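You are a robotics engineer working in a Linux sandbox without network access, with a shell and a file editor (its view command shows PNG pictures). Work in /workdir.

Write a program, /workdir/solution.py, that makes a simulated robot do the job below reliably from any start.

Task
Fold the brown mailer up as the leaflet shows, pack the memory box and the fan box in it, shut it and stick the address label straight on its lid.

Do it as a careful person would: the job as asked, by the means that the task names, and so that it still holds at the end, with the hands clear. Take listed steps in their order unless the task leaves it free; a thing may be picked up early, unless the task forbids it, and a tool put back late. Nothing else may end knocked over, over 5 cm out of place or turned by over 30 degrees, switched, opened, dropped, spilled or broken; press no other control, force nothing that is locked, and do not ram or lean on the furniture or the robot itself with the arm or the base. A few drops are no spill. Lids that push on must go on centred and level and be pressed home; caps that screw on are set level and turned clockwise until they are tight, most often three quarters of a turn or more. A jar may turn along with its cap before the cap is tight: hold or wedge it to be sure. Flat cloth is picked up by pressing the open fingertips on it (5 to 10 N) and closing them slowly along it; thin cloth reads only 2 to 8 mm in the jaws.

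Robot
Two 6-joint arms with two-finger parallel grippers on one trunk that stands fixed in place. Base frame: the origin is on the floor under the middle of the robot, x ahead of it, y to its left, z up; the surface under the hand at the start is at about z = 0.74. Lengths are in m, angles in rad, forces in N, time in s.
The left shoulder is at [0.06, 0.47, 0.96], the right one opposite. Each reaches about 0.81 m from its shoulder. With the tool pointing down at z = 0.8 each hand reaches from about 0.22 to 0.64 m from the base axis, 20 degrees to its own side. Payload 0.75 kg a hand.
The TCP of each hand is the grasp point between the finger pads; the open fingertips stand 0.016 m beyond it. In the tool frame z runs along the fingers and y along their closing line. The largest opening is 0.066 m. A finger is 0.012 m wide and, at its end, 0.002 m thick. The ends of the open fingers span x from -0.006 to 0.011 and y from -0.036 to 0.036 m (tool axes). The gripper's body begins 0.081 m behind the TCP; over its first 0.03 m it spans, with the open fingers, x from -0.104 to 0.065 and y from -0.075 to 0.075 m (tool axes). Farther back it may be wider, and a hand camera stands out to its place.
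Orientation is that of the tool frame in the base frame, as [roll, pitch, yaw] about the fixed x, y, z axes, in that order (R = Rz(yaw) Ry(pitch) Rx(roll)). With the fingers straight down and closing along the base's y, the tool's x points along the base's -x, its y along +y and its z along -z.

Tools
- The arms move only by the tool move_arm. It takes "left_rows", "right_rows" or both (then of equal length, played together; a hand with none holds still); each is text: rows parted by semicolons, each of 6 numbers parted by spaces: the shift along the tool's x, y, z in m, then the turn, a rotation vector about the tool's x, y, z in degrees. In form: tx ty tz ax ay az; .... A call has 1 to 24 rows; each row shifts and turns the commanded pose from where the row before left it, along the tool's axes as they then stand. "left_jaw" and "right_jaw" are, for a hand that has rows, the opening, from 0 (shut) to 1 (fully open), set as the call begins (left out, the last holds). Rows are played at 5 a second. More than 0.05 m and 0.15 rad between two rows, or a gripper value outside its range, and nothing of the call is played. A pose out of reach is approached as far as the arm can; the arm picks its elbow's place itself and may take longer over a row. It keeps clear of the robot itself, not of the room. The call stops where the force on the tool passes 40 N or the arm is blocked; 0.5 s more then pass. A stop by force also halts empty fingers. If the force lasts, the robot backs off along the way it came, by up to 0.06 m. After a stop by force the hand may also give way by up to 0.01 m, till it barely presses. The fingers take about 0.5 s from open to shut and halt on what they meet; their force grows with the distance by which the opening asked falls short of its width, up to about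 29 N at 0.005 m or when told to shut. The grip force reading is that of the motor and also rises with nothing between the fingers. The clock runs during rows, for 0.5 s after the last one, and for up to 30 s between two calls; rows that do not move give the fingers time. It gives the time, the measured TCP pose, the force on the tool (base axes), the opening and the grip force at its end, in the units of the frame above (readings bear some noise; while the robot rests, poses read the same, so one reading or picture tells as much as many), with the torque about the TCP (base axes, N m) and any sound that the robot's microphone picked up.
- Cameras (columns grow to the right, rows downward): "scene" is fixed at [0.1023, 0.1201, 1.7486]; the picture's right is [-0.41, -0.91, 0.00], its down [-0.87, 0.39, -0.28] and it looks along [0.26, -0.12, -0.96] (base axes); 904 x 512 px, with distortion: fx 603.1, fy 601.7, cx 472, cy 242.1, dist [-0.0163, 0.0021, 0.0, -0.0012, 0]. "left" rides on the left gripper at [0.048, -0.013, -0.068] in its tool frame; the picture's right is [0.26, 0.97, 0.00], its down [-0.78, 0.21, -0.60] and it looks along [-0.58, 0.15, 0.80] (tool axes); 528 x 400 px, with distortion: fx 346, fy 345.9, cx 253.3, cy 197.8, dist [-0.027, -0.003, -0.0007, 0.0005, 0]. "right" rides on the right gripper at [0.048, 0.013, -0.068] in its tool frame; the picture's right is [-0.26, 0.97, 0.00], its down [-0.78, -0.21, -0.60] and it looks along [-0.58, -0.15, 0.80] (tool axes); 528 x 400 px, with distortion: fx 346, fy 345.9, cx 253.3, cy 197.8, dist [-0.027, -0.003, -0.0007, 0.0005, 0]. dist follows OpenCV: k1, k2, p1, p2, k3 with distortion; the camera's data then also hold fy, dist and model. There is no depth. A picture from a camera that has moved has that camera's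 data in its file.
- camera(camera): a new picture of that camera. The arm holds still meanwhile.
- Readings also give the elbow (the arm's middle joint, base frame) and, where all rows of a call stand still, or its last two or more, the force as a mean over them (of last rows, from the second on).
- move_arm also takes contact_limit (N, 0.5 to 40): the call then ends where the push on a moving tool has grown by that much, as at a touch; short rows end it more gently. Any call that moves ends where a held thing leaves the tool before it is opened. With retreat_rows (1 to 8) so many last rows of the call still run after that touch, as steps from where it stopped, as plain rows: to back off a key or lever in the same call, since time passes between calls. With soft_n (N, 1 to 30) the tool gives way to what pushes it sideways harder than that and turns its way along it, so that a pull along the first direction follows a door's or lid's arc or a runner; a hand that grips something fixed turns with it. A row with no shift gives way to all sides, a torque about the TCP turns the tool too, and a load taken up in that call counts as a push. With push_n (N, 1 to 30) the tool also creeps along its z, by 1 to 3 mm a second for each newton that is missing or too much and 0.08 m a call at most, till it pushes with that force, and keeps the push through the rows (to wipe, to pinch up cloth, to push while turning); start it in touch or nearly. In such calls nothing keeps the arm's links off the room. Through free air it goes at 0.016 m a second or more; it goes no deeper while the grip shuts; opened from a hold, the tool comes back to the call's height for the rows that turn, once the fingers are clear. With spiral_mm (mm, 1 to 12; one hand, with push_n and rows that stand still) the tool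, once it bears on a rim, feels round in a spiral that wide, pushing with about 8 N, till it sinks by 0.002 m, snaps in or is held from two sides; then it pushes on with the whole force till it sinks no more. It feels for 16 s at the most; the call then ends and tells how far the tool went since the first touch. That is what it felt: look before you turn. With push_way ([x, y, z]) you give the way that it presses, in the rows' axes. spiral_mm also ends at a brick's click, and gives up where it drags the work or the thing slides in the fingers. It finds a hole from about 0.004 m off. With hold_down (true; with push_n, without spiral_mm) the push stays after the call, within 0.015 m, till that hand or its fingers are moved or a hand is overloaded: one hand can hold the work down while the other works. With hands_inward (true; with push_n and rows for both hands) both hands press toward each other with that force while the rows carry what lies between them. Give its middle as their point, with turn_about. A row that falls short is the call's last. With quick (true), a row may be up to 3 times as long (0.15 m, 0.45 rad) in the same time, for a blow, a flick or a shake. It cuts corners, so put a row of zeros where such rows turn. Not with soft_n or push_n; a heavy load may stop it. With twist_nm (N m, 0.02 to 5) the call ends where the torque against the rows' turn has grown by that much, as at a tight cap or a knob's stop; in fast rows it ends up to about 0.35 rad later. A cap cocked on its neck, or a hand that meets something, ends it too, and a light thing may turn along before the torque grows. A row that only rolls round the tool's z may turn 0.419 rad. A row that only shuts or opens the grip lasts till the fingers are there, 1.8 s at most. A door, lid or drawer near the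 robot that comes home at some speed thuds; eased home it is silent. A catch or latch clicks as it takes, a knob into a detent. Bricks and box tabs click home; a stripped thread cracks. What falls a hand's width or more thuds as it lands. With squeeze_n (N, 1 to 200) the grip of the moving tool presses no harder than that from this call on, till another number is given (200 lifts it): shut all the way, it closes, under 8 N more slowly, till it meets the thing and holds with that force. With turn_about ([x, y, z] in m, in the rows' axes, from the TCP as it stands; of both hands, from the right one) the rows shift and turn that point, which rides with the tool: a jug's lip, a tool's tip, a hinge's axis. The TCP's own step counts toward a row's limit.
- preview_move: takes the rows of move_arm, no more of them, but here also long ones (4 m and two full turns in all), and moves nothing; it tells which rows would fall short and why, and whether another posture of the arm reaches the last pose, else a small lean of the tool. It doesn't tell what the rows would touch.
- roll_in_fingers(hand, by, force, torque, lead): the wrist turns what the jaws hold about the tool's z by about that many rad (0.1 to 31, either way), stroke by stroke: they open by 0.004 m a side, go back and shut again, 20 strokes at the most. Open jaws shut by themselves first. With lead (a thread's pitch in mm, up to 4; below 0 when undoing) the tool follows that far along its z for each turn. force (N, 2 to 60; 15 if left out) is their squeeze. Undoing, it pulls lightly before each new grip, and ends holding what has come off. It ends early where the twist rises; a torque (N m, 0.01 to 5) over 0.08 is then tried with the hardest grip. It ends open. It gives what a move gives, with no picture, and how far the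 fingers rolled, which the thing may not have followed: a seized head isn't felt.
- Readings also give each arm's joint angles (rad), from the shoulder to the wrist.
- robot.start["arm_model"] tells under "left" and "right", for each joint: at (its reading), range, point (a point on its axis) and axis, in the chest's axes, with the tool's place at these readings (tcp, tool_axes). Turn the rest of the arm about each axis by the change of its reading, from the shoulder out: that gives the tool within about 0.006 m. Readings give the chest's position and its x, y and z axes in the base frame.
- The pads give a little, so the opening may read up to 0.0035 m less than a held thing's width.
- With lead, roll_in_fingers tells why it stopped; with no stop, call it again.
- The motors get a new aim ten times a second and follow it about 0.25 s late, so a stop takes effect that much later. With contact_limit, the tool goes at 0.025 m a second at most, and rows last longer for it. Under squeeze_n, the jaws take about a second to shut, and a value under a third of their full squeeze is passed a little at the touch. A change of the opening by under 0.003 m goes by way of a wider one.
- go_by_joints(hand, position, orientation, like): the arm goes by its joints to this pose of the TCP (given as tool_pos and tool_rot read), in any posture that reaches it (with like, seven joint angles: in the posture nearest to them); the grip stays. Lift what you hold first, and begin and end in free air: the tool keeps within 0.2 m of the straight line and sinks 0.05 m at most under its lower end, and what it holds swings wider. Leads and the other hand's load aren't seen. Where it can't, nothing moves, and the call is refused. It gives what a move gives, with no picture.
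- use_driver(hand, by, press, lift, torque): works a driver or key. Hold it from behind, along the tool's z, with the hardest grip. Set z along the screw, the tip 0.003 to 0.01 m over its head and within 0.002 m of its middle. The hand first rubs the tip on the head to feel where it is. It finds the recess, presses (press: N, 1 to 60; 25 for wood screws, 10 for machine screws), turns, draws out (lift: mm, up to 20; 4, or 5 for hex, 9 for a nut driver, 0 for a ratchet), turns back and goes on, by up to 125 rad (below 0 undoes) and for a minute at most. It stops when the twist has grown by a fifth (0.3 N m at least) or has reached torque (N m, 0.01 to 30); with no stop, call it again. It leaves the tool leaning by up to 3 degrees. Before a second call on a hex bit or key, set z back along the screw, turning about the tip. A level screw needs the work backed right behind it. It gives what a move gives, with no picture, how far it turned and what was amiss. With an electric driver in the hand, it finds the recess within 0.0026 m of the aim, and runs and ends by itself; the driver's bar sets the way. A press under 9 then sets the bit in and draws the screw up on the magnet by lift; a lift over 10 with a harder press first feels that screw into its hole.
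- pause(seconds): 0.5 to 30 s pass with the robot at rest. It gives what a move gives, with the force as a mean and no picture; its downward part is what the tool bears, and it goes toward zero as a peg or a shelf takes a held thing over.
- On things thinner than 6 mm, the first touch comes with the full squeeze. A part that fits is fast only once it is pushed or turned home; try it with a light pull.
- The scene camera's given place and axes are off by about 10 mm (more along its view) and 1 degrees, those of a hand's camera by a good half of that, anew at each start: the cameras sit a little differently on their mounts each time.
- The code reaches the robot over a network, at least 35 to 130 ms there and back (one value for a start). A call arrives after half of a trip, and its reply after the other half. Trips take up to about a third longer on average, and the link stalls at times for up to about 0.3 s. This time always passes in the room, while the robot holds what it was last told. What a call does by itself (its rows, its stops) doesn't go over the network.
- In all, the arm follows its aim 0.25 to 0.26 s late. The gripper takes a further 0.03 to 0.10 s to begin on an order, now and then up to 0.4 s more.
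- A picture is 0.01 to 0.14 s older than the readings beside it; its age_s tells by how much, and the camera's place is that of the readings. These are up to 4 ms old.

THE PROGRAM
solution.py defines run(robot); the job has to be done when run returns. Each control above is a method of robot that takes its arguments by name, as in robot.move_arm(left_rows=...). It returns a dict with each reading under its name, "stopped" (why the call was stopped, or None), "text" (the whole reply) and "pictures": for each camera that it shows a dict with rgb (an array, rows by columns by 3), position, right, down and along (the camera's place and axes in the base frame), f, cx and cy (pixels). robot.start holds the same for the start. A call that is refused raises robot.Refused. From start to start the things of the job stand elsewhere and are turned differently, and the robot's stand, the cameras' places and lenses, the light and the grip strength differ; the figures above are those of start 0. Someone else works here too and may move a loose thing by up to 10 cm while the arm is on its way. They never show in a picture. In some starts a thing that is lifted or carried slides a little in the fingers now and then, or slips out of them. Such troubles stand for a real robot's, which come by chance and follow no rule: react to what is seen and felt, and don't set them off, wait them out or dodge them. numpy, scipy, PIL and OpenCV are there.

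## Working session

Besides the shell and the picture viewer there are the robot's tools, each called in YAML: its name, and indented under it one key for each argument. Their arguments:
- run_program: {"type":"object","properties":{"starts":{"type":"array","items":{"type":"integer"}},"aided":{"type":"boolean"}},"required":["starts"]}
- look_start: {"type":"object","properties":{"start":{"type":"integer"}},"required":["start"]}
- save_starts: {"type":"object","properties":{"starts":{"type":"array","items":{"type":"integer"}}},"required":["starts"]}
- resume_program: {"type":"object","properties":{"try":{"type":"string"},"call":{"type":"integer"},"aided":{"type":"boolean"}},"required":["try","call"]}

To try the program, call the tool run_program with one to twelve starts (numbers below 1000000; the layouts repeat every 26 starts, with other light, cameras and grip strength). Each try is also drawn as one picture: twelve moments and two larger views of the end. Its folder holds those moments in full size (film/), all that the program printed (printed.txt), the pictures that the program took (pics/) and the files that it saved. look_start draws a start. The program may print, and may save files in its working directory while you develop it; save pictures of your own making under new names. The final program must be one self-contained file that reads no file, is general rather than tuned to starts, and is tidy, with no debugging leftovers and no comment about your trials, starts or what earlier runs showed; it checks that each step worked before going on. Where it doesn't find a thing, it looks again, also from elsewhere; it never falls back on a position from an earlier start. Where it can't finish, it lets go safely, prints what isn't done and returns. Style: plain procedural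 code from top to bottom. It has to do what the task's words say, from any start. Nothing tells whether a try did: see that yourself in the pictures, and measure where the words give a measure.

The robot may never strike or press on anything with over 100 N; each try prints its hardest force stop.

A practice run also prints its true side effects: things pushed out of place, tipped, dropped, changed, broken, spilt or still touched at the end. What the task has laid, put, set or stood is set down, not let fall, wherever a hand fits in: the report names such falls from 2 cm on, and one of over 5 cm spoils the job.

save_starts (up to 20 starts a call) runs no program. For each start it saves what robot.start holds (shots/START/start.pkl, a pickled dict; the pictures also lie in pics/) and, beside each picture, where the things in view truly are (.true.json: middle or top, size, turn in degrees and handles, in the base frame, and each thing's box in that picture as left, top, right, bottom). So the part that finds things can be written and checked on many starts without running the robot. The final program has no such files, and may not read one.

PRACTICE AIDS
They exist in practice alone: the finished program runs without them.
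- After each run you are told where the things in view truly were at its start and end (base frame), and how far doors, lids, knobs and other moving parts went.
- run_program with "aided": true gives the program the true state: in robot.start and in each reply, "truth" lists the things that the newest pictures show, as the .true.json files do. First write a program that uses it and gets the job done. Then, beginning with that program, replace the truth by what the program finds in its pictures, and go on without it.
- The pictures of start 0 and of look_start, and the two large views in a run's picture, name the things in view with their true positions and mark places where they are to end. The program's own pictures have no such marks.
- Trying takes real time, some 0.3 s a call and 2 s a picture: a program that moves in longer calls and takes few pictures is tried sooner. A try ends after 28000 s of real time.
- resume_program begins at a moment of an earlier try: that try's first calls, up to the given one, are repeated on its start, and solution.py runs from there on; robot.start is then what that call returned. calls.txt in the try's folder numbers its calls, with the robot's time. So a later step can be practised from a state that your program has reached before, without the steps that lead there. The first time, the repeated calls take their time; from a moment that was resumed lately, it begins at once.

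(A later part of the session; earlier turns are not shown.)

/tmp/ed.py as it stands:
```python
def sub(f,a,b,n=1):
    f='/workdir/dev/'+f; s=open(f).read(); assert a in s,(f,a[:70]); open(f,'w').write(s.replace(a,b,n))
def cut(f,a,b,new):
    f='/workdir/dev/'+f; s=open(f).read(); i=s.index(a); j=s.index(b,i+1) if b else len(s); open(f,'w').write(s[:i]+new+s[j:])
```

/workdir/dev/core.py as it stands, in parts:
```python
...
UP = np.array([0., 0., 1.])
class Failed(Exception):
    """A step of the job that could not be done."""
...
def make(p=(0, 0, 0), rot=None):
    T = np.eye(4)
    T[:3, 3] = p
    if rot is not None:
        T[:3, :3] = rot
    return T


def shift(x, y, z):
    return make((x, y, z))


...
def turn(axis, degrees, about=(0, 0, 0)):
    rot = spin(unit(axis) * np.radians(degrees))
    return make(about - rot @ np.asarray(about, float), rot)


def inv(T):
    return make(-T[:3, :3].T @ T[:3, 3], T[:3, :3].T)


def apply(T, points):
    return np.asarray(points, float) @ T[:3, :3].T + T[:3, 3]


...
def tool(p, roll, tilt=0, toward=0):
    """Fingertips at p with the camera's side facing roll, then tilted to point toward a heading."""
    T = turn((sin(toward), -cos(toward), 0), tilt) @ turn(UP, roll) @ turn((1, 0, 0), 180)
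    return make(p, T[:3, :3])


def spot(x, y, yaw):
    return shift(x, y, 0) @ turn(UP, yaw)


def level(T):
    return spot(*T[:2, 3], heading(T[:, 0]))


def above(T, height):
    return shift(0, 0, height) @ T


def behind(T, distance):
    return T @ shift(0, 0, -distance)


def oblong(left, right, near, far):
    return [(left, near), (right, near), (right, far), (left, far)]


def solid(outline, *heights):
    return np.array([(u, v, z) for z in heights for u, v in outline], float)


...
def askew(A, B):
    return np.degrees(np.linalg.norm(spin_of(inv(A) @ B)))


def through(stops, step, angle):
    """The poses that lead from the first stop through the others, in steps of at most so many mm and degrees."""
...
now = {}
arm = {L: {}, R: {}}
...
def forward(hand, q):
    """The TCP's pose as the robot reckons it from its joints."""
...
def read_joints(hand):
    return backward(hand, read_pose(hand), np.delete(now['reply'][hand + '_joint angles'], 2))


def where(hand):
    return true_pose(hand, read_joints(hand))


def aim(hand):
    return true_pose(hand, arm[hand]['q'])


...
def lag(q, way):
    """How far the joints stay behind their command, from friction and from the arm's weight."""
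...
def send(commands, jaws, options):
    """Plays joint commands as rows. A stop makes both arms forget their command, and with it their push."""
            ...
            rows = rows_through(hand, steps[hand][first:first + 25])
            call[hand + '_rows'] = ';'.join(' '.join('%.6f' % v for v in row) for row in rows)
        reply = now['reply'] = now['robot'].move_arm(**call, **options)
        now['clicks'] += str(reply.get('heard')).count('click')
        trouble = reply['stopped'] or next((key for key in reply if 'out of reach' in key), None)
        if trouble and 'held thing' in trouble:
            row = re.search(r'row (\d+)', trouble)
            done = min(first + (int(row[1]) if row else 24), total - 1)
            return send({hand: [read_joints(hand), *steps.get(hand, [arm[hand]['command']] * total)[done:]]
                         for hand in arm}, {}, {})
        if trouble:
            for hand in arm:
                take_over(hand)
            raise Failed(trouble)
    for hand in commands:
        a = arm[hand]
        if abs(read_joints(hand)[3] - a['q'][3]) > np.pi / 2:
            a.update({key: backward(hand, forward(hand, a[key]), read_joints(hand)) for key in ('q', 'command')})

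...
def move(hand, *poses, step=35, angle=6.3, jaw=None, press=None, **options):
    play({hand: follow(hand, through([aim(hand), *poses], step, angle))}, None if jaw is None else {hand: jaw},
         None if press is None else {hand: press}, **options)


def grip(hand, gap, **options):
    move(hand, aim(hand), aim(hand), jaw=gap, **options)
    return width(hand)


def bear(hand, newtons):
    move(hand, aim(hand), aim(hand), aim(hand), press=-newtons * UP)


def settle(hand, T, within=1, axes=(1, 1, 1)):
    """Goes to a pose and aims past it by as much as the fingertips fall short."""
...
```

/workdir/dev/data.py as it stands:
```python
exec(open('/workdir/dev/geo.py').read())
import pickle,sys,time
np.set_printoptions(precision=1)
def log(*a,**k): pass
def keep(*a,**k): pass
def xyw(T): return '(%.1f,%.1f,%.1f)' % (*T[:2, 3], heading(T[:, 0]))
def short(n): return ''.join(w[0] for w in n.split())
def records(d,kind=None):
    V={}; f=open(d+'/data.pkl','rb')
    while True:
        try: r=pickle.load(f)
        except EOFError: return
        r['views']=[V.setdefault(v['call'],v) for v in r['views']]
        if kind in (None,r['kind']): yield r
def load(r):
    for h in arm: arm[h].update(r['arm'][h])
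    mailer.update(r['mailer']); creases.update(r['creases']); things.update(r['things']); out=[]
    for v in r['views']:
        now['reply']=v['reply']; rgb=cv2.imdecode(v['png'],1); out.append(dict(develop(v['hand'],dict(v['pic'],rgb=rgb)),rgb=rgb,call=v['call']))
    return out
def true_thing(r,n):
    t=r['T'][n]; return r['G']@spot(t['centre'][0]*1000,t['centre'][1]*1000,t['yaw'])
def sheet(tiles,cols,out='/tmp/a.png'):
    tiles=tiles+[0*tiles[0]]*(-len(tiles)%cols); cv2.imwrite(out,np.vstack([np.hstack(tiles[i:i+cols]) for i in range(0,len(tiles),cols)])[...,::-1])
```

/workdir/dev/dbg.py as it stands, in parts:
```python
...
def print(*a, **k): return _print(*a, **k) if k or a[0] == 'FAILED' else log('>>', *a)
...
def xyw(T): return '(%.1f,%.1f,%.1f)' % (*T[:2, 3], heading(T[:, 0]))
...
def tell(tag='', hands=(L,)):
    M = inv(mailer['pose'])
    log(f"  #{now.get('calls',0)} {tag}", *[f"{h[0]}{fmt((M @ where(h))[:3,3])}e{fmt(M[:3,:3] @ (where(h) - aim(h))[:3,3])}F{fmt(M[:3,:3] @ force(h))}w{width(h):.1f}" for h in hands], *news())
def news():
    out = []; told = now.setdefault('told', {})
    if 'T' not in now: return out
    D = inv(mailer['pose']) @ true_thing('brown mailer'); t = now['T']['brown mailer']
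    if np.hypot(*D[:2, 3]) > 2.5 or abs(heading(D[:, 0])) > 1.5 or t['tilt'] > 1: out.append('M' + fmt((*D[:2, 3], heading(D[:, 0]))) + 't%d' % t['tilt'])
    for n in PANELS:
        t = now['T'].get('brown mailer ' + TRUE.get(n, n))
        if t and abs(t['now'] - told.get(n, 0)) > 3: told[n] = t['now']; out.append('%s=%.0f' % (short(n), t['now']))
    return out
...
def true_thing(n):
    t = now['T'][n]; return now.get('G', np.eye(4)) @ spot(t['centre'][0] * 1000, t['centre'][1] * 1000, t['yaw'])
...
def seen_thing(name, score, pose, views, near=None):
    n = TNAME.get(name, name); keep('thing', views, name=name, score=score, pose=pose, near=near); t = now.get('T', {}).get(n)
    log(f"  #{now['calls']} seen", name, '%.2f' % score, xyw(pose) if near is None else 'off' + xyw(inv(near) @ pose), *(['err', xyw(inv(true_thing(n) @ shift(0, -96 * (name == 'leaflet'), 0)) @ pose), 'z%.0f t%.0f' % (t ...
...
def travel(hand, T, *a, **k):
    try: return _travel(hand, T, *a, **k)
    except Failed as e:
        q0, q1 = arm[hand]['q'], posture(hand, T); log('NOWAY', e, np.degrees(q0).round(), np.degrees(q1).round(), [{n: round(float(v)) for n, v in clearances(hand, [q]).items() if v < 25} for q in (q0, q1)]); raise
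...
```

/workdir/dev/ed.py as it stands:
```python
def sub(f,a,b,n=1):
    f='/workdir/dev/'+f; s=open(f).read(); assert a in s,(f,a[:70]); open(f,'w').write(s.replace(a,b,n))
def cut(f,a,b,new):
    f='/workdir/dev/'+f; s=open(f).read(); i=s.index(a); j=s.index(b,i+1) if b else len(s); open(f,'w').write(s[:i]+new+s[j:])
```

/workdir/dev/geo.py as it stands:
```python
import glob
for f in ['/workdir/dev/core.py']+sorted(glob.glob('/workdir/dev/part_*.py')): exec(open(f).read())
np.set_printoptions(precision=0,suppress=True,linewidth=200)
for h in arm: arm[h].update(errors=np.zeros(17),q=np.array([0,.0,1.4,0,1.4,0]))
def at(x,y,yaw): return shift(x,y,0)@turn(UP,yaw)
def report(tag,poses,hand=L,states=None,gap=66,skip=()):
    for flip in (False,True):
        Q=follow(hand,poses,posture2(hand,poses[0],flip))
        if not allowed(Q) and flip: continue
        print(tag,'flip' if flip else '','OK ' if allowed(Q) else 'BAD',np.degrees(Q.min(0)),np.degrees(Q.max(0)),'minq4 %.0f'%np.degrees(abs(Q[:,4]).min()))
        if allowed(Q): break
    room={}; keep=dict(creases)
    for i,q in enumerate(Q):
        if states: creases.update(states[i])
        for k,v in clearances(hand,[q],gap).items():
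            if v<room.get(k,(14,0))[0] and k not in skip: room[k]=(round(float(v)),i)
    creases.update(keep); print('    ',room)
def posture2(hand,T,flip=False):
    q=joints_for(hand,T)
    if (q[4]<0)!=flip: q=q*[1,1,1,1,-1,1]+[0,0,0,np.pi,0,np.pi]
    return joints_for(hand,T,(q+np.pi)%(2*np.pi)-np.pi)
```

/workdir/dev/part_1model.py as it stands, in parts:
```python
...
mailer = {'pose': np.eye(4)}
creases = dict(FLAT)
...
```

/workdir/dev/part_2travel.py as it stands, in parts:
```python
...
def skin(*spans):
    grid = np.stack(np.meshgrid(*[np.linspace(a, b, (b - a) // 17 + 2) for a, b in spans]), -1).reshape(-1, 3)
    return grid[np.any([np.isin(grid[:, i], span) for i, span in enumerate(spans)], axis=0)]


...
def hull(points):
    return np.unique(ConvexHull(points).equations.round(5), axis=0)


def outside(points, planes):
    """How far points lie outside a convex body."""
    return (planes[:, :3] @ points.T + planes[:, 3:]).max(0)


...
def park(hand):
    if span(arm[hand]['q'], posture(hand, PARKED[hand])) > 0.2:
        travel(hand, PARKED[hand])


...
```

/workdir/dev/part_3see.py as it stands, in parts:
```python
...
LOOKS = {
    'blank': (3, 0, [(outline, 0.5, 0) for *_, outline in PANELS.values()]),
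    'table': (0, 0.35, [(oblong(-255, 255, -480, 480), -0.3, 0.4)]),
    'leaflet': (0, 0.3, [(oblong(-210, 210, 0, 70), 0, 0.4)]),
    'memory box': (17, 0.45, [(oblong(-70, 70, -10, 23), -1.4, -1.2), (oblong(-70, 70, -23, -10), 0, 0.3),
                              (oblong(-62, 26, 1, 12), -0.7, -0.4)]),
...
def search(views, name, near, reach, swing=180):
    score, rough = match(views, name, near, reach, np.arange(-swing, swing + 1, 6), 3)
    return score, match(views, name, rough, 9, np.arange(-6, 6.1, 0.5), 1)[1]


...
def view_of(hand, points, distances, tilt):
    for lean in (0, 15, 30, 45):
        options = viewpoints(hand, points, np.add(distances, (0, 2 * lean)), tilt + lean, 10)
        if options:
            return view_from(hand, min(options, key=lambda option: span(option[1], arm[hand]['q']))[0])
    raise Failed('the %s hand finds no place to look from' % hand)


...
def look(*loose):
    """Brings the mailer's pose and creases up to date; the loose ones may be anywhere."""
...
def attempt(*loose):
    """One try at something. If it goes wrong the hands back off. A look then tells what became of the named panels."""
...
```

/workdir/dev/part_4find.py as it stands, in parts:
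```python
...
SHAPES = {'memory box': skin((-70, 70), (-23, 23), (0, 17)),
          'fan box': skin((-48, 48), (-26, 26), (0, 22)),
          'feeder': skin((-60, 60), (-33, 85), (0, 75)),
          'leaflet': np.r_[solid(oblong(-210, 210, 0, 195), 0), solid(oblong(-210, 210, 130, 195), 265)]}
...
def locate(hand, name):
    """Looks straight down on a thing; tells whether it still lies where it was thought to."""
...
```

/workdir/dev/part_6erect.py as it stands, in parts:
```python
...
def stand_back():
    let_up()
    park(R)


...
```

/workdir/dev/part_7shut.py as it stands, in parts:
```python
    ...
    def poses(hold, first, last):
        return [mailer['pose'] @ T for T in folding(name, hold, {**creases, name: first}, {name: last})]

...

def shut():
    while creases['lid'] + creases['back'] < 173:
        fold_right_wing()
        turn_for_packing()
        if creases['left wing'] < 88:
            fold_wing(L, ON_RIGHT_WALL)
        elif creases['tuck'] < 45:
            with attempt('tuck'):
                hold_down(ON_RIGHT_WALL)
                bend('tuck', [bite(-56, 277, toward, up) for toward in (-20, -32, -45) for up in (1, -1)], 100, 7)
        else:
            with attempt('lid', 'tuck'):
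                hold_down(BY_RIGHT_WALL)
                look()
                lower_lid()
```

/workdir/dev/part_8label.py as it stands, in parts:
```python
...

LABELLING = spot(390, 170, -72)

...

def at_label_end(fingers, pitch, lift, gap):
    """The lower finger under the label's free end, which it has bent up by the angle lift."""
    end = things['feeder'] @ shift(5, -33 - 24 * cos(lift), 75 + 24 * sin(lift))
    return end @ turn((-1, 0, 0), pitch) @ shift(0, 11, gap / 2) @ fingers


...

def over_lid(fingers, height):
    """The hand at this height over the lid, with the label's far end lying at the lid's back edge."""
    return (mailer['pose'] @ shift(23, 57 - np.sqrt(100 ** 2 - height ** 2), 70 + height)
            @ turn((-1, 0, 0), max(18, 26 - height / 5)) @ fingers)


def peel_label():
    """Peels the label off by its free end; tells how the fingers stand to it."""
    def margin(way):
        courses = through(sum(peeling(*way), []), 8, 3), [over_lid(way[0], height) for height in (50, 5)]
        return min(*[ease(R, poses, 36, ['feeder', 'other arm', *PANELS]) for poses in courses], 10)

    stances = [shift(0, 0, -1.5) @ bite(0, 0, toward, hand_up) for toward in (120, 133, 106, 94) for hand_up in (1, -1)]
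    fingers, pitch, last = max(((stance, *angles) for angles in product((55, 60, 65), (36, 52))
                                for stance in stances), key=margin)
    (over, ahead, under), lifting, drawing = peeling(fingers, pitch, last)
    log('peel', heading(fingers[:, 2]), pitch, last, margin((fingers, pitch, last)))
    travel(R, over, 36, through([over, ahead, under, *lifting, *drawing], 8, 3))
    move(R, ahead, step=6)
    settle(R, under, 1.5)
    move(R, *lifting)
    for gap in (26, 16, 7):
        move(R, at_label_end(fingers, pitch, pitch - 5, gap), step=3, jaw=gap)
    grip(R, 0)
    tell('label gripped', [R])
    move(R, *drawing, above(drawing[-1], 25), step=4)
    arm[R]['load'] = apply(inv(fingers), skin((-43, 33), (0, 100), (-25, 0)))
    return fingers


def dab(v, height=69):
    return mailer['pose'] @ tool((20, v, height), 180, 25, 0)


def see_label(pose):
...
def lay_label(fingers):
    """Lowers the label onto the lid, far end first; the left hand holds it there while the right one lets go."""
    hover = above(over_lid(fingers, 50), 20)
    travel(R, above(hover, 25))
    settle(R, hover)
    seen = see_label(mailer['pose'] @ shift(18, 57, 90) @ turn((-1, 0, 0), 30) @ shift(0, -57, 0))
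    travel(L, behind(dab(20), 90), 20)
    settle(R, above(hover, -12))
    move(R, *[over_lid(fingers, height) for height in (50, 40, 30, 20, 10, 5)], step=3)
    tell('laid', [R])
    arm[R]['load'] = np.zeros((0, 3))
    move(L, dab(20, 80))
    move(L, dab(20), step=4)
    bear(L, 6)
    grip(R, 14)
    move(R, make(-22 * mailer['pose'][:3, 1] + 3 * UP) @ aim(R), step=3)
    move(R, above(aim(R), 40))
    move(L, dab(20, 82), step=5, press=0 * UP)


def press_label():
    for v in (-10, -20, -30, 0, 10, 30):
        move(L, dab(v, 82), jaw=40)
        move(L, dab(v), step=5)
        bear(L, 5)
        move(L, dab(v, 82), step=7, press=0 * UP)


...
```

```bash
cd /workdir && cat > /tmp/q.py <<'E'
exec(open('/workdir/dev/data.py').read())
import json
LEAF=json.load(open('dev/leaflets.json')); box=skin((-96,96),(-62,60),(0,70))
for P in ((390,170,-72),(400,175,-68),(410,175,-68),(410,160,-68),(420,180,-70)):
    print(P,sorted(round(outside(apply(spot(*P),box),hull(apply(spot(*LEAF[s]),SHAPES['leaflet']))).min()) for s in LEAF)[:6])
E
python3 /tmp/q.py; cut -c1-200 runs/052_start0/printed.txt | head -30; ls runs/052_start0; cut -c1-200 runs/052_start0/log.txt | head -40
```

```text
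(390, 170, -72) [13, 23, 33, 34, 38, 40]
(400, 175, -68) [18, 20, 23, 27, 29, 35]
(410, 175, -68) [11, 13, 18, 20, 25, 29]
(410, 160, -68) [3, 11, 12, 14, 18, 26]
(420, 180, -70) [4, 11, 16, 20, 26, 26]
calls.txt
film
film.png
log.txt
pics
printed.txt
solution.py
state_laid.pkl
state_stuck.pkl
#321 pushed l(-119,1,61)e(2,-0,0)F(4,5,-4)w65.7 r(328,-155,204)e(-2,0,-1)F(2,-0,2)w0.1 M(0,0,1)y-77t0
#329 over l(-15,18,151)e(3,-2,0)F(-3,-3,-1)w19.6 r(27,-29,126)e(-0,-1,-2)F(-4,4,-0)w0.1 M(0,0,1)y-77t0
     [ 24.4   3.6 104. ] -78.0 34 [0.816, 0.873] True {}
#331 touch l(-15,18,151)e(3,-2,0)F(-3,-3,-1)w19.6 r(24,-34,108)e(-1,-1,-2)F(-2,2,3)w0.1 M(0,0,1)y-77t0
     [21.1  2.3 93. ] -78.0 25 [0.81, 0.855] True {}
#332 laid l(-15,18,151)e(3,-2,0)F(-2,-2,1)w19.6 r(22,-43,76)e(-3,-1,1)F(7,-5,7)w0.1 M(-3,-1,1)y-77t0
     [23.1 -2.3 76. ] -78.0 2 [0.808, 0.824] True {}
MARK laid 333
#336 held l(22,19,72)e(2,-1,3)F(-1,-0,11)w20.0 r(22,-43,76)e(-3,-1,1)F(6,-6,6)w0.1 M(-4,-1,1)y-76t0
     [24.  -2.9 76. ] -78.0 2 [0.808, 0.824] True {}
#337 opened l(22,19,72)e(2,-1,3)F(-2,-1,13)w19.9 r(22,-41,79)e(-3,1,4)F(7,-5,8)w12.9 M(-4,-1,1)y-76t0
     [23.8 -3.9 74. ] -78.0 2 [0.808, 0.821] True {}
#339 out l(22,19,72)e(2,-1,3)F(-2,-1,13)w19.5 r(22,-64,78)e(-3,-0,0)F(-6,5,-6)w14.1 M(-4,-1,1)y-76t0
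     [23.5 -4.8 70. ] -78.0 2 [0.808, 0.811] True {}
#342 away l(22,19,72)e(2,-1,3)F(-2,-1,14)w19.5 r(22,-66,118)e(-3,-2,0)F(-6,5,-6)w14.1 M(-4,-1,1)y-76t0
     [23.5 -4.8 70. ] -78.0 2 [0.808, 0.811] True {}
#343 rubbed l(18,-36,71)e(-2,6,2)F(4,6,2)w20.3 r(23,-66,118)e(-2,-2,0)F(-7,4,-5)w14.1 M(-4,-18,1)y-77t0
     [22.6 -4.2 70. ] -79.0 2 [0.808, 0.811] True {}
#344 rubbed l(25,33,71)e(5,-9,2)F(-6,-8,12)w18.9 r(23,-66,118)e(-2,-3,0)F(-6,3,-5)w14.1 M(3,40,1)y-76t0 bw=85 l=98 rwt=93 tf=81
     [23.5  3.4 69. ] -78.0 2 [0.807, 0.811] True {}
#347 end l(-10,39,135)e(-0,-3,2)F(5,5,-2)w19.8 r(23,-66,119)e(-2,-3,1)F(-6,4,-4)w14.1 M(-1,42,1)y-76t0
     [22.6  3.7 69. ] -77.0 2 [0.806, 0.811] True {}
MARK stuck 347
```

```bash
cd /workdir/dev && python3 - <<'E'
from ed import *
cut('part_8label.py','LABELLING = ','def at_label_end','''LABELLING = spot(400, 175, -68)


def push_to_labelling():
    """Pushes the shut mailer into the right hand's reach. It runs a little ahead of the fingers and turns less."""
    fingers, last = tool((-101, 0, 25), 180, 25, 0), LABELLING @ spot(-12, 10, 9)
    while mailer['pose'][1, 3] > LABELLING[1, 3] + 20:
        with attempt('floor'):
            stand_back()
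            travel(L, mailer['pose'] @ shift(-15, 0, 0) @ fingers, 66)
            move(L, *[T @ fingers for T in through([mailer['pose'], mailer['pose'], last], 6, 2)], step=6)
            move(L, behind(aim(L), 40))
            mailer['pose'] = LABELLING


''')
sub('part_7shut.py',"creases['back'] < 173","creases['back'] < 163")
sub('dbg.py',"    return out\ndef tips","""    t = now['T'].get('address label')
    if t and t['centre'][1] > 0: D = inv(true_thing('brown mailer')) @ true_thing('address label'); out.append('label' + xyw(D) + 'z%.0f t%.0f' % (t['centre'][2] * 1000 - 740, t['tilt']))
    return out
def tips""")
sub('part_8label.py',"""    seen = see_label(""","""    tell('hover', [R])
    seen = see_label(""")
sub('part_8label.py',"""    move(L, dab(20, 82), step=5, press=0 * UP)
""","""    tell('let go', [L, R])
    move(L, dab(20, 82), step=5, press=0 * UP)
""")
sub('part_8label.py',"""        bear(L, 5)
""","""        bear(L, 5)
        tell('dab', [L])
""")
E
cd .. && dev/b - 062_start43:shut 054_start26:fold_left_ears && dev/m "17 0" F
```

```text
00:15:26
17  768/ 10 {sets: lm rf lf }
0  849/ 13 {sets: rf rm lm rf lf , drag: 67}runs/062_start43/state_shut.pkl clock 1175.0 ['554', '1175.0', 's']
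runs/054_start26/state_fold_left_ears.pkl clock 540.9 ['256', '540.9', 's']
```

resume_program:
  try: "062_start43"
  call: 554
  aided: true

```text
start 43: the program ran to its end; ended at 1242 s after 38 calls; force stops 0; side effects: ship label is still touched; ship label does not stay where it was left; picture: runs/063_start43/film.png
truly, at the start (base frame, m): brown mailer middle [0.418, 0.257, 0.741], turned -78.0 degrees; memory box middle [0.375, -0.023, 0.748], turned -9.0 degrees; brown mailer inside top [0.422, 0.258, 0.743], turned -78.0 degrees; fan box middle [0.352, -0.138, 0.751], turned 154.0 degrees; address label middle [0.38, -0.269, 0.815], turned -83.0 degrees; brown mailer right front ear middle [0.354, 0.126, 0.741], turned to -0.0 degrees (shut 90.0, open 0.0); brown mailer front wall middle [0.33, 0.238, 0.741], turned to 0.0 degrees (shut 90.0, open 0.0); brown mailer right outer wall middle [0.444, 0.132, 0.741], turned to -0.0 degrees (shut 90.0, open 0.0); brown mailer right wall top middle [0.452, 0.095, 0.741], turned to 0.0 degrees (shut 90.0, open 0.0); brown mailer right inner wall middle [0.459, 0.059, 0.741], turned to 0.0 degrees (shut 90.0, open 0.0); brown mailer left front ear middle [0.308, 0.351, 0.741], turned to -0.0 degrees (shut 90.0, open 0.0); label feeder middle [0.405, -0.266, 0.777], turned -83.0 degrees; brown mailer right back ear middle [0.529, 0.162, 0.741], turned to 0.0 degrees (shut 90.0, open 0.0); brown mailer back wall middle [0.507, 0.275, 0.741], turned to -0.0 degrees (shut 90.0, open 0.0); brown mailer left outer wall middle [0.392, 0.382, 0.741], turned to -0.0 degrees (shut 90.0, open 0.0); brown mailer left wall top middle [0.385, 0.418, 0.741], turned to 0.0 degrees (shut 90.0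, open 0.0)
truly, at the end (base frame, m): address label middle [0.393, 0.139, 0.86], turned -80.0 degrees; brown mailer lid middle [0.384, 0.161, 0.81], turned to 89.7 degrees (shut 90.0, open 0.0); brown mailer right wall top middle [0.398, 0.072, 0.809], turned to 94.8 degrees (shut 90.0, open 0.0); brown mailer tuck flap middle [0.329, 0.151, 0.78], turned to 89.3 degrees (shut 90.0, open 0.0); brown mailer front wall middle [0.323, 0.15, 0.775], turned to 85.3 degrees (shut 90.0, open 0.0); brown mailer right lid wing middle [0.398, 0.083, 0.785], turned to 94.9 degrees (shut 90.0, open 0.0); brown mailer right inner wall middle [0.398, 0.076, 0.775], turned to 84.8 degrees (shut 90.0, open 0.0); brown mailer right outer wall middle [0.399, 0.069, 0.776], turned to 89.6 degrees (shut 90.0, open 0.0); brown mailer back wall middle [0.437, 0.171, 0.776], turned to 89.5 degrees (shut 90.0, open 0.0); brown mailer left wall top middle [0.365, 0.249, 0.809], turned to 93.1 degrees (shut 90.0, open 0.0); brown mailer left front ear middle [0.331, 0.243, 0.776], turned to 89.5 degrees (shut 90.0, open 0.0); brown mailer left inner wall middle [0.366, 0.246, 0.776], turned to 86.3 degrees (shut 90.0, open 0.0); brown mailer left outer wall middle [0.364, 0.253, 0.776], turned to 89.6 degrees (shut 90.0, open 0.0); mailer leaflet middle [0.617, -0.139, 0.873], turned -96.0 degrees; label feeder middle [0.405, -0.266, 0.777], turned -83.0 degrees
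truly, parts that move: brown mailer right front ear turns from 90 (shut) to 0 (open) degrees: -0 at the start, -0 to 89.5 on the way, 89.5 at the end; brown mailer front wall turns from 90 (shut) to 0 (open) degrees: 0 at the start, 0 to 85.3 on the way, 85.3 at the end; brown mailer right outer wall turns from 90 (shut) to 0 (open) degrees: -0 at the start, -0 to 89.6 on the way, 89.6 at the end; brown mailer right wall top turns from 90 (shut) to 0 (open) degrees: 0 at the start, 0 to 95 on the way, 94.8 at the end; brown mailer right inner wall turns from 90 (shut) to 0 (open) degrees: 0 at the start, 0 to 85.1 on the way, 84.8 at the end; brown mailer left front ear turns from 90 (shut) to 0 (open) degrees: -0 at the start, -0 to 89.5 on the way, 89.5 at the end; brown mailer right back ear turns from 90 (shut) to 0 (open) degrees: 0 at the start, 0 to 0 on the way, 0 at the end; brown mailer back wall turns from 90 (shut) to 0 (open) degrees: -0 at the start, -0 to 89.5 on the way, 89.5 at the end
FAILED stick_label
```

```bash
cd /workdir && cut -c1-170 runs/063_start43/log.txt | grep -v '^    \|File' | head -50; ls runs/063_start43/pics | grep png | tail -3; python3 - <<'E'
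import cv2,glob,numpy as np
f=sorted(glob.glob('/workdir/runs/063_start43/pics/*[tf][t].png')+glob.glob('/workdir/runs/063_start43/pics/*right.png'))[-2:]
cv2.imwrite('/tmp/a.png',np.hstack([cv2.imread(x) for x in f]))
E
```

```text
#565 look 0.86 0.4s moved (8.1,-17.5,-10.9) err (0.9,0.1,-0.3)t0 l=85/90 t=94/89 
MARK push_to_labelling 566 clock 1200 cpu 1 pics 83
  #570 seen feeder 0.67 (385.8,-268.2,-83.0) err (-0.2,-1.5,-0.4) z75 t0
peel 119.99999999999999 55 36 10
  #581 label gripped r(419,-117,94)e(-4,6,8)F(0,3,2)w0.0
  #588 hover r(23,-30,143)e(-4,2,15)F(0,2,3)w0.0 label(23.7,6.6,-1.0)z121 t32
  #591 seen label 0.02 off(-33.0,-5.1,-6.0) err (-37.7,-3.8,-4.5) z120 t32
<run_path>.Failed: the label is not seen

636_right.png
658_left.png
659_scene.png
```

View /tmp/a.png

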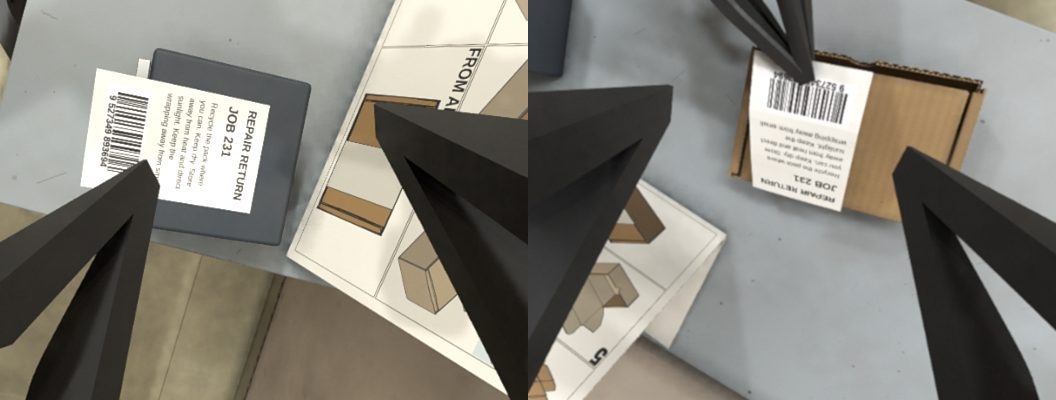

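```bash
cd /workdir && cat > /tmp/q.py <<'E'
exec(open('/workdir/dev/data.py').read())
import glob
np.set_printoptions(precision=1,suppress=True,linewidth=200)
ALL={}
for d in sorted(glob.glob('runs/05[3-9]*')+glob.glob('runs/06*')):
    for r in records(d):
        v=r['views'][-1]
        if v['call']!=r['calls']: continue
        h=v['hand']; a=r['arm'][h]; now['reply']=v['reply']
        ALL.setdefault((d.split('start')[1],h),{})[(d,v['call'])]=(a['q'],a['way'],(a['command']-read_joints(h))*1000)
pickle.dump(ALL,open('/tmp/lag.pkl','wb'))
for k,D in ALL.items():
    D=list(D.values()); sag=np.array([-lag(q,0)*1000 for q,w,e in D]); st=np.array([(lag(q,w)-lag(q,0))*1000 for q,w,e in D]); E=np.array([e for *_,e in D])
    co=[np.linalg.lstsq(np.c_[st[:,j],np.ones(len(D))],E[:,j]+sag[:,j],rcond=None)[0] for j in range(6)]
    res=[np.std(E[:,j]+sag[:,j]-co[j][0]*st[:,j]) for j in range(6)]
    print(k,len(D),'stick x',np.array(co)[:,0],'off',np.array(co)[:,1],'rms',np.sqrt(((E+sag-st)**2).mean(0)),'->',np.array(res))
E
python3 /tmp/q.py
```

```text
Traceback (most recent call last):
  File "/tmp/q.py", line 6, in <module>
    for r in records(d):
             ~~~~~~~^^^
  File "<string>", line 9, in records
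FileNotFoundError: [Errno 2] No such file or directory: 'runs/055_start43/data.pkl'
```

```bash
cd /workdir && sed -i "s#^    for r in records(d):#    for r in (records(d) if glob.glob(d+'/data.pkl') else ()):#" /tmp/q.py && python3 /tmp/q.py
```

```text
('10', 'left') 14 stick x [ 1.2  0.9  0.8  1.1 -0.4  0.6] off [-1.3 -0.3  3.1  2.9 -2.4 -2. ] rms [5.6 3.3 6.2 5.  7.  6.9] -> [5.4 3.  5.  4.  5.4 5.7]
('10', 'right') 12 stick x [0.1 0.9 0.2 0.9 0.3 0.3] off [-1.3 -0.3  0.1  2.2 -1.7 -1.2] rms [ 4.8  4.8  9.4  9.3  4.7 10. ] -> [2.7 4.5 5.3 8.9 4.  8.6]
('12', 'left') 7 stick x [-1.9  0.9  0.8 -1.  -0.9 -0.9] off [10.5 -0.4 -0.1 -6.5 -4.1  7.9] rms [22.1  4.9  4.   8.9 11.7 22. ] -> [15.6  4.8  3.5  5.1  9.6 16.9]
('15', 'left') 4 stick x [ 1.   0.5  0.9  0.5 -0.6  0.4] off [-0.2  1.2  4.9  1.3 -0.4  0.1] rms [0.7 5.5 6.7 2.7 5.5 5.5] -> [0.6 2.7 4.3 1.8 2.4 3.8]
('16', 'left') 13 stick x [0.3 0.9 1.  0.3 1.  0.4] off [-1.1  0.3 -0.9 -1.7 -1.1  0.7] rms [4.3 3.9 4.8 4.1 5.5 5.9] -> [2.7 3.7 4.7 2.5 5.4 4.8]
('16', 'right') 13 stick x [0.5 0.9 0.7 0.5 0.8 0.9] off [-0.2 -2.9  3.8 -1.2 -5.5 -0.4] rms [4.3 3.7 6.  4.6 6.9 4.9] -> [3.7 1.6 2.3 4.  4.2 4.9]
('2', 'left') 3 stick x [ 1.2  0.8  0.7  0.9 -0.3  0.6] off [ 1.4 -1.6  2.3 -3.  -1.3  3.1] rms [2.  3.9 4.9 3.1 5.7 3.5] -> [1.4 1.5 2.4 0.4 3.5 0.2]
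('20', 'left') 5 stick x [ 1.5  0.9  0.8 -0.2  0.7 -0. ] off [-1.3 -0.7  3.1  4.7  0.8 -7.1] rms [3.8 1.9 2.7 9.1 3.4 9.9] -> [2.6 1.5 1.1 6.  3.2 4.6]
('21', 'left') 13 stick x [0.8 0.7 0.9 0.6 0.3 0.6] off [ 2.1 -0.2  2.8 -1.3 -0.1  3.1] rms [4.3 4.2 4.  3.  4.  4.7] -> [3.6 2.9 2.6 2.2 3.4 3.7]
('21', 'right') 13 stick x [0.8 0.9 0.9 0.5 0.1 1. ] off [-1.7 -3.5  4.6  2.3 -3.  -2.5] rms [3.  4.3 5.8 4.7 5.3 5. ] -> [2.2 1.8 3.  3.8 3.6 4.2]
('3', 'left') 3 stick x [1.3 0.6 1.2 1.2 1.9 1.5] off [-5.3 -1.6  6.3  5.2 -4.2 -5.4] rms [ 8.5  3.8  6.9  8.6  6.5 10.7] -> [6.  0.2 3.2 6.6 3.3 7.7]
('5', 'left') 6 stick x [ 0.3  0.9  0.7  0.5 -0.1  0.3] off [-2.3 -2.   3.  -0.9 -3.6 -1.1] rms [4.1 3.3 6.  3.1 5.1 6.9] -> [2.4 1.8 4.2 2.7 1.4 4.5]
('6', 'left') 6 stick x [1.3 0.6 1.  1.7 1.1 0.7] off [-3.1  0.8 -0.7  3.7  0.2 -4.7] rms [5.3 3.7 4.3 4.1 4.6 8.9] -> [4.  1.6 4.2 1.6 4.5 6.9]
('7', 'left') 13 stick x [0.8 0.7 0.8 1.2 0.4 0.7] off [-0.3 -0.1  4.  -1.9 -3.2  1.2] rms [4.2 3.6 5.2 4.1 4.9 4.8] -> [4.  2.4 2.6 3.6 3.3 4.6]
('7', 'right') 13 stick x [0.5 0.9 0.7 1.4 1.6 0.9] off [-0.  -4.   5.4  0.1 -3.1 -2.7] rms [3.  5.1 7.7 4.4 5.2 6.6] -> [2.2 2.6 4.9 4.2 3.7 5.9]
('8', 'left') 6 stick x [ 1.4  0.9  0.8  1.  -0.5  1.1] off [ 2.8 -1.7  6.7 -0.  -5.4  3.4] rms [8.3 6.9 8.3 3.  8.7 9.8] -> [7.3 6.6 4.7 3.  5.2 9.2]
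('26', 'left') 29 stick x [0.9 1.  1.  0.5 0.8 0.9] off [ 0.4 -0.8  2.6  0.6 -1.4 -1.1] rms [3.4 3.2 5.7 3.1 4.  4.6] -> [3.3 3.  5.  2.6 3.7 4.4]
('26', 'right') 14 stick x [0.4 1.  0.9 1.  1.3 0.4] off [ 0.1 -3.   3.2 -1.9 -3.3  0.2] rms [3.8 4.5 7.3 4.6 5.  5.6] -> [2.5 3.2 6.4 4.1 3.3 4.3]
('33', 'left') 29 stick x [0.9 0.8 0.6 0.8 0.7 1.3] off [-1.2 -1.5  3.4  2.9 -4.7 -4.2] rms [4.5 5.5 8.4 4.4 6.9 6.7] -> [4.3 4.6 7.1 3.2 5.1 5.4]
('33', 'right') 11 stick x [0.3 0.7 0.5 0.7 0.5 0.8] off [ 0.5 -2.9  2.8 -3.  -3.4  0.5] rms [4.3 5.9 7.1 6.7 4.7 6.6] -> [2.9 2.9 4.  5.8 3.1 6.4]
('43', 'left') 106 stick x [1.1 0.9 0.8 0.3 0.5 0.7] off [ 1.5 -0.6  6.7 -0.4 -2.5  0.3] rms [ 4.5  6.7 10.1  7.   5.5  7. ] -> [4.1 6.6 7.5 6.6 4.8 6.8]
('43', 'right') 15 stick x [0.6 0.9 0.8 0.2 0.2 0.6] off [ 1.9  1.   2.  -2.5 -5.   2. ] rms [3.5 4.3 4.2 7.  5.4 6.5] -> [2.5 4.2 3.  5.8 2.5 6.1]
```

```bash
cd /workdir && cat > /tmp/q2.py <<'E'
exec(open('/workdir/dev/data.py').read())
np.set_printoptions(precision=0,suppress=True,linewidth=200)
ALL=pickle.load(open('/tmp/lag.pkl','rb'))
for h in (R,L):
  out=[]
  for (d,c),(q,w,e) in list(ALL[('43',h)].items())[-(3 if h==R else 96)::(1 if h==R else 2)]:
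    cmd=q+lag(q,w); out.append('%s:%d %s'%(d[5:8],c,(forward(h,cmd-e/1000)-forward(h,q))[:3,3]))
  print(h,' '.join(out))
E
python3 /tmp/q2.py; grep -c go_by runs/063_start43/calls.txt; grep -n 'go_by\|topped' runs/063_start43/calls.txt | cut -c1-120
```

```text
right 059:421 [ 1.  1. -0.] 059:427 [-2.  1. -1.] 063:570 [3. 2. 9.]
left 054:38 [-3.  1. -1.] 054:124 [ 0. -1. -1.] 054:166 [-1.  0.  1.] 054:194 [ 1. -0.  1.] 054:224 [ 1. -2.  1.] 054:264 [1. 2. 1.] 054:300 [ 0. -1.  1.] 054:328 [ 1. -0.  2.] 054:350 [ 1. -2.  1.] 054:373 [ 0.  0. -1.] 054:397 [1. 0. 2.] 054:419 [ 2.  2. -1.] 056:262 [ 0. -0. -1.] 056:290 [-0. -1. -0.] 056:316 [0. 0. 0.] 056:341 [ 2.  2. -1.] 057:248 [1. 1. 2.] 057:290 [-1.  0.  1.] 058:270 [ 1.  3. -2.] 058:303 [ 1. -1.  1.] 058:334 [ 2.  3. -0.] 058:366 [ 0. -1.  1.] 059:334 [ 1. -0.  0.] 059:370 [ 1.  1. -0.] 059:391 [ 0. -2. -1.] 059:402 [-1.  0. -1.] 059:438 [-2. -1. -2.] 059:450 [ 1.  2. -2.] 059:478 [ 2. -1.  1.] 059:508 [3. 0. 0.] 059:538 [ 3.  1. -0.] 059:569 [4. 1. 1.] 060:470 [3. 1. 1.] 060:509 [ 2.  1. -1.] 060:563 [ 1.  1. -1.] 060:622 [-6.  4.  0.] 060:653 [ 2. -3. 13.] 061:493 [2. 1. 2.] 061:540 [ 5. -1.  5.] 061:570 [ 3. -1.  7.] 061:627 [ 6. -1.  6.] 061:661 [10. -3. 14.] 062:524 [ 2. -0.  0.] 062:565 [ 7. -3. 10.] 062:584 [4. 0. 8.] 062:605 [ 4. -1. 10.] 062:625 [ 6. -3.  8.] 063:565 [ 3. -3.  8.]
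2
1:1 0.8 s go_by_joints
3:3 3.9 s go_by_joints
```

```bash
cd /workdir/dev && python3 - <<'E'
from ed import *
sub('core.py',"""            return send({hand: [read_joints(hand), *steps.get(hand, [arm[hand]['command']] * total)[done:]]
                         for hand in arm}, {}, {})
""","""            rest = {hand: steps.get(hand, [arm[hand]['command']] * total)[done:] for hand in arm}
            for hand in arm:
                rest[hand].insert(0, read_joints(hand) + lag(read_joints(hand), 0) / 3)
                arm[hand]['exact'] = False
            return send(rest, {}, {})
""")
sub('part_8label.py',"spot(400, 175, -68)","spot(388, 168, -68)")
sub('part_8label.py',"tool((-101, 0, 25), 180, 25, 0), LABELLING @ spot(-12, 10, 9)","tool((-101, -14, 25), 180, 25, 0), LABELLING @ spot(-9, 5, 3)")
cut('part_8label.py','def over_lid','def peel_label','''def over_lid(fingers, height):
    """The hand at this height over the lid, with the label's far end lying at the lid's back edge."""
    return (mailer['pose'] @ shift(21, 57 - np.sqrt(100 ** 2 - height ** 2), 70 + height)
            @ turn((-1, 0, 0), max(18, 26 - height / 5)) @ fingers)


''')
cut('part_8label.py','def dab(',None,'''def dab(u, v, height=69):
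    return mailer['pose'] @ LABEL_PLACE @ tool((u, v, height - 70), 180, 25, 0)


def see_label(*poses):
    """Finds the label near one of these poses."""
    for _ in range(3):
        view = view_of(L, apply(poses[0], solid(oblong(-60, 60, -80, 80), 0)), (220, 270), 12)
        score, seen = max((search([view], 'label', pose, 25, 24) for pose in poses), key=lambda found: found[0])
        seen_thing('label', score, seen, [view], poses[0])
        if score > LOOKS['label'][1]:
            return level(seen)
    raise Failed('the label is not seen')


def lay_label(fingers):
    """Lowers the label onto the lid, far end first; the left hand holds it there while the right one lets go."""
    hover, place = above(over_lid(fingers, 50), 22), mailer['pose'] @ LABEL_PLACE
    travel(R, above(hover, 25))
    arm[R]['load'] = np.zeros((0, 3))
    settle(R, hover)
    seen = see_label(*[place @ shift(0, -30, 72) @ turn((-1, 0, 0), droop) @ shift(0, 42, 0) for droop in (32, 20, 44)])
    righting = level(place @ shift(0, 7, 0)) @ inv(seen) @ make((where(R) - hover)[:3, 3] * (1, 1, 0))
    travel(L, behind(dab(0, 20), 90), 0)
    settle(R, righting @ above(hover, -10))
    righting = aim(R) @ inv(above(hover, -10))
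    tell('hover', [R])
    move(R, *[righting @ over_lid(fingers, height) for height in (50, 40, 30, 20, 10, 5)], step=3)
    tell('laid', [R])
    move(L, dab(0, 20, 80))
    move(L, dab(0, 20), step=4)
    bear(L, 6)
    grip(R, 14)
    move(R, make(-24 * mailer['pose'][:3, 1] + 3 * UP) @ aim(R), step=3)
    move(R, above(aim(R), 40))
    tell('let go', [L, R])
    move(L, dab(0, 20, 82), step=5, press=0 * UP)


def press_label():
    """Dabs the label down all over; rubbing would drag the mailer along."""
    for u, count in ((0, 8), (-26, 4), (26, 4)):
        for v in np.linspace(48, -46, count):
            move(L, dab(u, v, 80))
            move(L, *[dab(u, v)] * 3, step=5, press=-6 * UP)
            move(L, dab(u, v, 80), step=7, press=0 * UP)
        tell('dabbed', [L])


def stick_label():
    stuck = False
    while not stuck:
        with attempt():
            if locate(R, 'feeder'):
                lay_label(peel_label())
                stuck = True
    park(R)
    press_label()
    look('lid')
    seen = see_label(mailer['pose'] @ LABEL_PLACE)
    if askew(seen, mailer['pose']) > 6 or not is_shut():
        raise Failed('the label lies askew or the lid has come up')
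''')
sub('part_8label.py',"LABELLING = spot(388, 168, -68)","LABELLING, LABEL_PLACE = spot(388, 168, -68), shift(19.6, 0, 70)")
sub('part_7shut.py',"""def shut():
    while creases['lid'] + creases['back'] < 163:""","""def is_shut():
    return creases['lid'] + creases['back'] > 163


def shut():
    while not is_shut():""")
E
cd .. && python3 - <<'E'
import pickle
f='/workdir/runs/062_start43/state_shut.pkl'; s=pickle.load(open(f,'rb'))
for h in s[0]: s[0][h]['exact']=False
pickle.dump(s,open(f,'wb'))
E
dev/b - 062_start43:shut 054_start26:fold_left_ears && dev/m "17 0" F; cat > /tmp/q.py <<'E'
exec(open('/workdir/dev/data.py').read())
r=[r for r in records('/workdir/runs/063_start43','thing')][-1]; r['arm'][R]['load']=np.zeros((0,3)); V=load(r)
for droop in (20,32,44):
    s,P=search(V,'label',mailer['pose']@LABEL_PLACE@shift(0,-30,72)@turn((-1,0,0),droop)@shift(0,42,0),25,24); print(s,xyw(inv(true_thing(r,'address label'))@level(P)))
E
python3 /tmp/q.py
```

```text
00:19:41
17  796/ 11 {sets: lm rf lf }
0  878/ 13 {sets: rf rm lm rf lf , drag: 67}
0.5279608 (-0.0,-9.3,1.2)
0.6041631 (0.8,2.4,0.3)
0.3274068 (0.9,-8.5,-0.0)runs/062_start43/state_shut.pkl clock 1175.0 ['554', '1175.0', 's']
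runs/054_start26/state_fold_left_ears.pkl clock 540.9 ['256', '540.9', 's']
```

```bash
cd /workdir && sed -i 's/for droop in (32, 20, 44)/for droop in (32, 26, 38, 20)/' dev/part_8label.py && dev/b - 062_start43:shut 054_start26:fold_left_ears
```

```text
00:20:06runs/062_start43/state_shut.pkl clock 1175.0 ['554', '1175.0', 's']
runs/054_start26/state_fold_left_ears.pkl clock 540.9 ['256', '540.9', 's']
```

resume_program:
  try: "062_start43"
  call: 554
  aided: true

```text
start 43: the program ran to its end; ended at 1342 s after 109 calls; force stops 0; side effects: none; picture: runs/064_start43/film.png
truly, at the start (base frame, m): brown mailer middle [0.418, 0.257, 0.741], turned -78.0 degrees; memory box middle [0.375, -0.023, 0.748], turned -9.0 degrees; brown mailer inside top [0.422, 0.258, 0.743], turned -78.0 degrees; fan box middle [0.352, -0.138, 0.751], turned 154.0 degrees; address label middle [0.38, -0.269, 0.815], turned -83.0 degrees; brown mailer right front ear middle [0.354, 0.126, 0.741], turned to -0.0 degrees (shut 90.0, open 0.0); brown mailer front wall middle [0.33, 0.238, 0.741], turned to 0.0 degrees (shut 90.0, open 0.0); brown mailer right outer wall middle [0.444, 0.132, 0.741], turned to -0.0 degrees (shut 90.0, open 0.0); brown mailer right wall top middle [0.452, 0.095, 0.741], turned to 0.0 degrees (shut 90.0, open 0.0); brown mailer right inner wall middle [0.459, 0.059, 0.741], turned to 0.0 degrees (shut 90.0, open 0.0); brown mailer left front ear middle [0.308, 0.351, 0.741], turned to -0.0 degrees (shut 90.0, open 0.0); label feeder middle [0.405, -0.266, 0.777], turned -83.0 degrees; brown mailer right back ear middle [0.529, 0.162, 0.741], turned to 0.0 degrees (shut 90.0, open 0.0); brown mailer back wall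 middle [0.507, 0.275, 0.741], turned to -0.0 degrees (shut 90.0, open 0.0); brown mailer left outer wall middle [0.392, 0.382, 0.741], turned to -0.0 degrees (shut 90.0, open 0.0); brown mailer left wall top middle [0.385, 0.418, 0.741], turned to 0.0 degrees (shut 90.0, open 0.0)
truly, at the end (base frame, m): address label middle [0.403, 0.152, 0.809], turned -74.0 degrees; brown mailer lid middle [0.399, 0.171, 0.807], turned to 93.1 degrees (shut 90.0, open 0.0); brown mailer right wall top middle [0.422, 0.084, 0.809], turned to 94.4 degrees (shut 90.0, open 0.0); brown mailer right lid wing middle [0.423, 0.095, 0.782], turned to 94.9 degrees (shut 90.0, open 0.0); brown mailer left wall top middle [0.371, 0.257, 0.809], turned to 93.4 degrees (shut 90.0, open 0.0); brown mailer back wall middle [0.451, 0.186, 0.776], turned to 89.3 degrees (shut 90.0, open 0.0); brown mailer right inner wall middle [0.421, 0.087, 0.776], turned to 85.0 degrees (shut 90.0, open 0.0); brown mailer right outer wall middle [0.423, 0.08, 0.776], turned to 89.6 degrees (shut 90.0, open 0.0); label feeder middle [0.405, -0.266, 0.777], turned -83.0 degrees; brown mailer right front ear middle [0.39, 0.074, 0.776], turned to 89.5 degrees (shut 90.0, open 0.0); brown mailer tuck flap middle [0.346, 0.155, 0.774], turned to 86.2 degrees (shut 90.0, open 0.0); brown mailer front wall middle [0.34, 0.153, 0.775], turned to 85.5 degrees (shut 90.0, open 0.0); brown mailer left lid wing middle [0.378, 0.248, 0.782], turned to 95.0 degrees (shut 90.0, open 0.0); brown mailer left inner wall middle [0.372, 0.253, 0.776], turned to 86.0 degrees (shut 90.0, open 0.0); brown mailer left outer wall middle [0.37, 0.26, 0.776], turned to 89.6 degrees (shut 90.0, open 0.0); mailer leaflet middle [0.617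, -0.139, 0.873], turned -96.0 degrees
truly, parts that move: brown mailer right front ear turns from 90 (shut) to 0 (open) degrees: -0 at the start, -0 to 89.5 on the way, 89.5 at the end; brown mailer front wall turns from 90 (shut) to 0 (open) degrees: 0 at the start, 0 to 85.6 on the way, 85.5 at the end; brown mailer right outer wall turns from 90 (shut) to 0 (open) degrees: -0 at the start, -0 to 89.6 on the way, 89.6 at the end; brown mailer right wall top turns from 90 (shut) to 0 (open) degrees: 0 at the start, 0 to 94.9 on the way, 94.4 at the end; brown mailer right inner wall turns from 90 (shut) to 0 (open) degrees: 0 at the start, 0 to 85 on the way, 85 at the end; brown mailer left front ear turns from 90 (shut) to 0 (open) degrees: -0 at the start, -0 to 89.5 on the way, 89.5 at the end; brown mailer right back ear turns from 90 (shut) to 0 (open) degrees: 0 at the start, 0 to 0 on the way, 0 at the end; brown mailer back wall turns from 90 (shut) to 0 (open) degrees: -0 at the start, -0 to 89.6 on the way, 89.3 at the end
```

```bash
cd /workdir && cut -c1-170 runs/064_start43/log.txt | grep -v '^    \|File' | head -50; python3 - <<'E'
import cv2,glob,numpy as np
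f=sorted(glob.glob('/workdir/runs/064_start43/pics/*left.png'))[-2:]
cv2.imwrite('/tmp/a.png',np.hstack([cv2.imread(x) for x in f]))
E
```

```text
#567 look 0.82 0.5s moved (-8.3,10.3,-5.9) err (0.3,0.0,-0.3)t0 t=94/89 
MARK push_to_labelling 568 clock 1203 cpu 1 pics 83
  #572 seen feeder 0.65 (385.8,-268.2,-83.0) err (-0.2,-1.5,-0.4) z75 t0
peel 119.99999999999999 55 36 10
  #581 label gripped r(426,-166,93)e(-0,7,6)F(2,1,6)w0.3
  #591 seen label 0.58 off(-3.0,-5.2,-0.5) err (0.0,-1.3,0.3) z124 t33
  #596 hover r(23,-25,135)e(1,2,0)F(6,-5,3)w0.2 label(20.5,9.7,-0.0)z113 t33
  #597 laid r(20,-41,80)e(-3,-0,2)F(5,-6,5)w0.2 label(16.1,1.6,-0.0)z79 t0
  #603 let go l(23,21,73)e(4,1,4)F(-0,-1,14)w0.0 r(20,-64,119)e(-2,1,-2)F(-6,5,-6)w14.2 b=90 l=93 t=86 label(17.7,0.1,-0.0)z69 t2
  #629 dabbed l(20,-45,78)e(0,1,-2)F(-1,0,-5)w0.0 label(23.6,2.6,-0.0)z69 t2
  #641 dabbed l(-7,-47,79)e(-0,-1,-1)F(-1,-0,-5)w0.0 label(26.1,4.0,-0.0)z69 t2
  #653 dabbed l(46,-46,79)e(-0,0,-1)F(-2,0,-5)w0.0 label(29.5,5.1,-0.0)z69 t2
#659 look 0.82 0.5s moved (10.3,2.9,0.8) err (-0.0,-1.4,0.5)t0 l=92/93 t=94/86 
  #662 seen label 0.87 off(-1.0,2.0,-0.5) err (-0.4,-0.0,0.0) z69 t2
MARK stick_label 663 clock 1342 cpu 5 pics 88
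```

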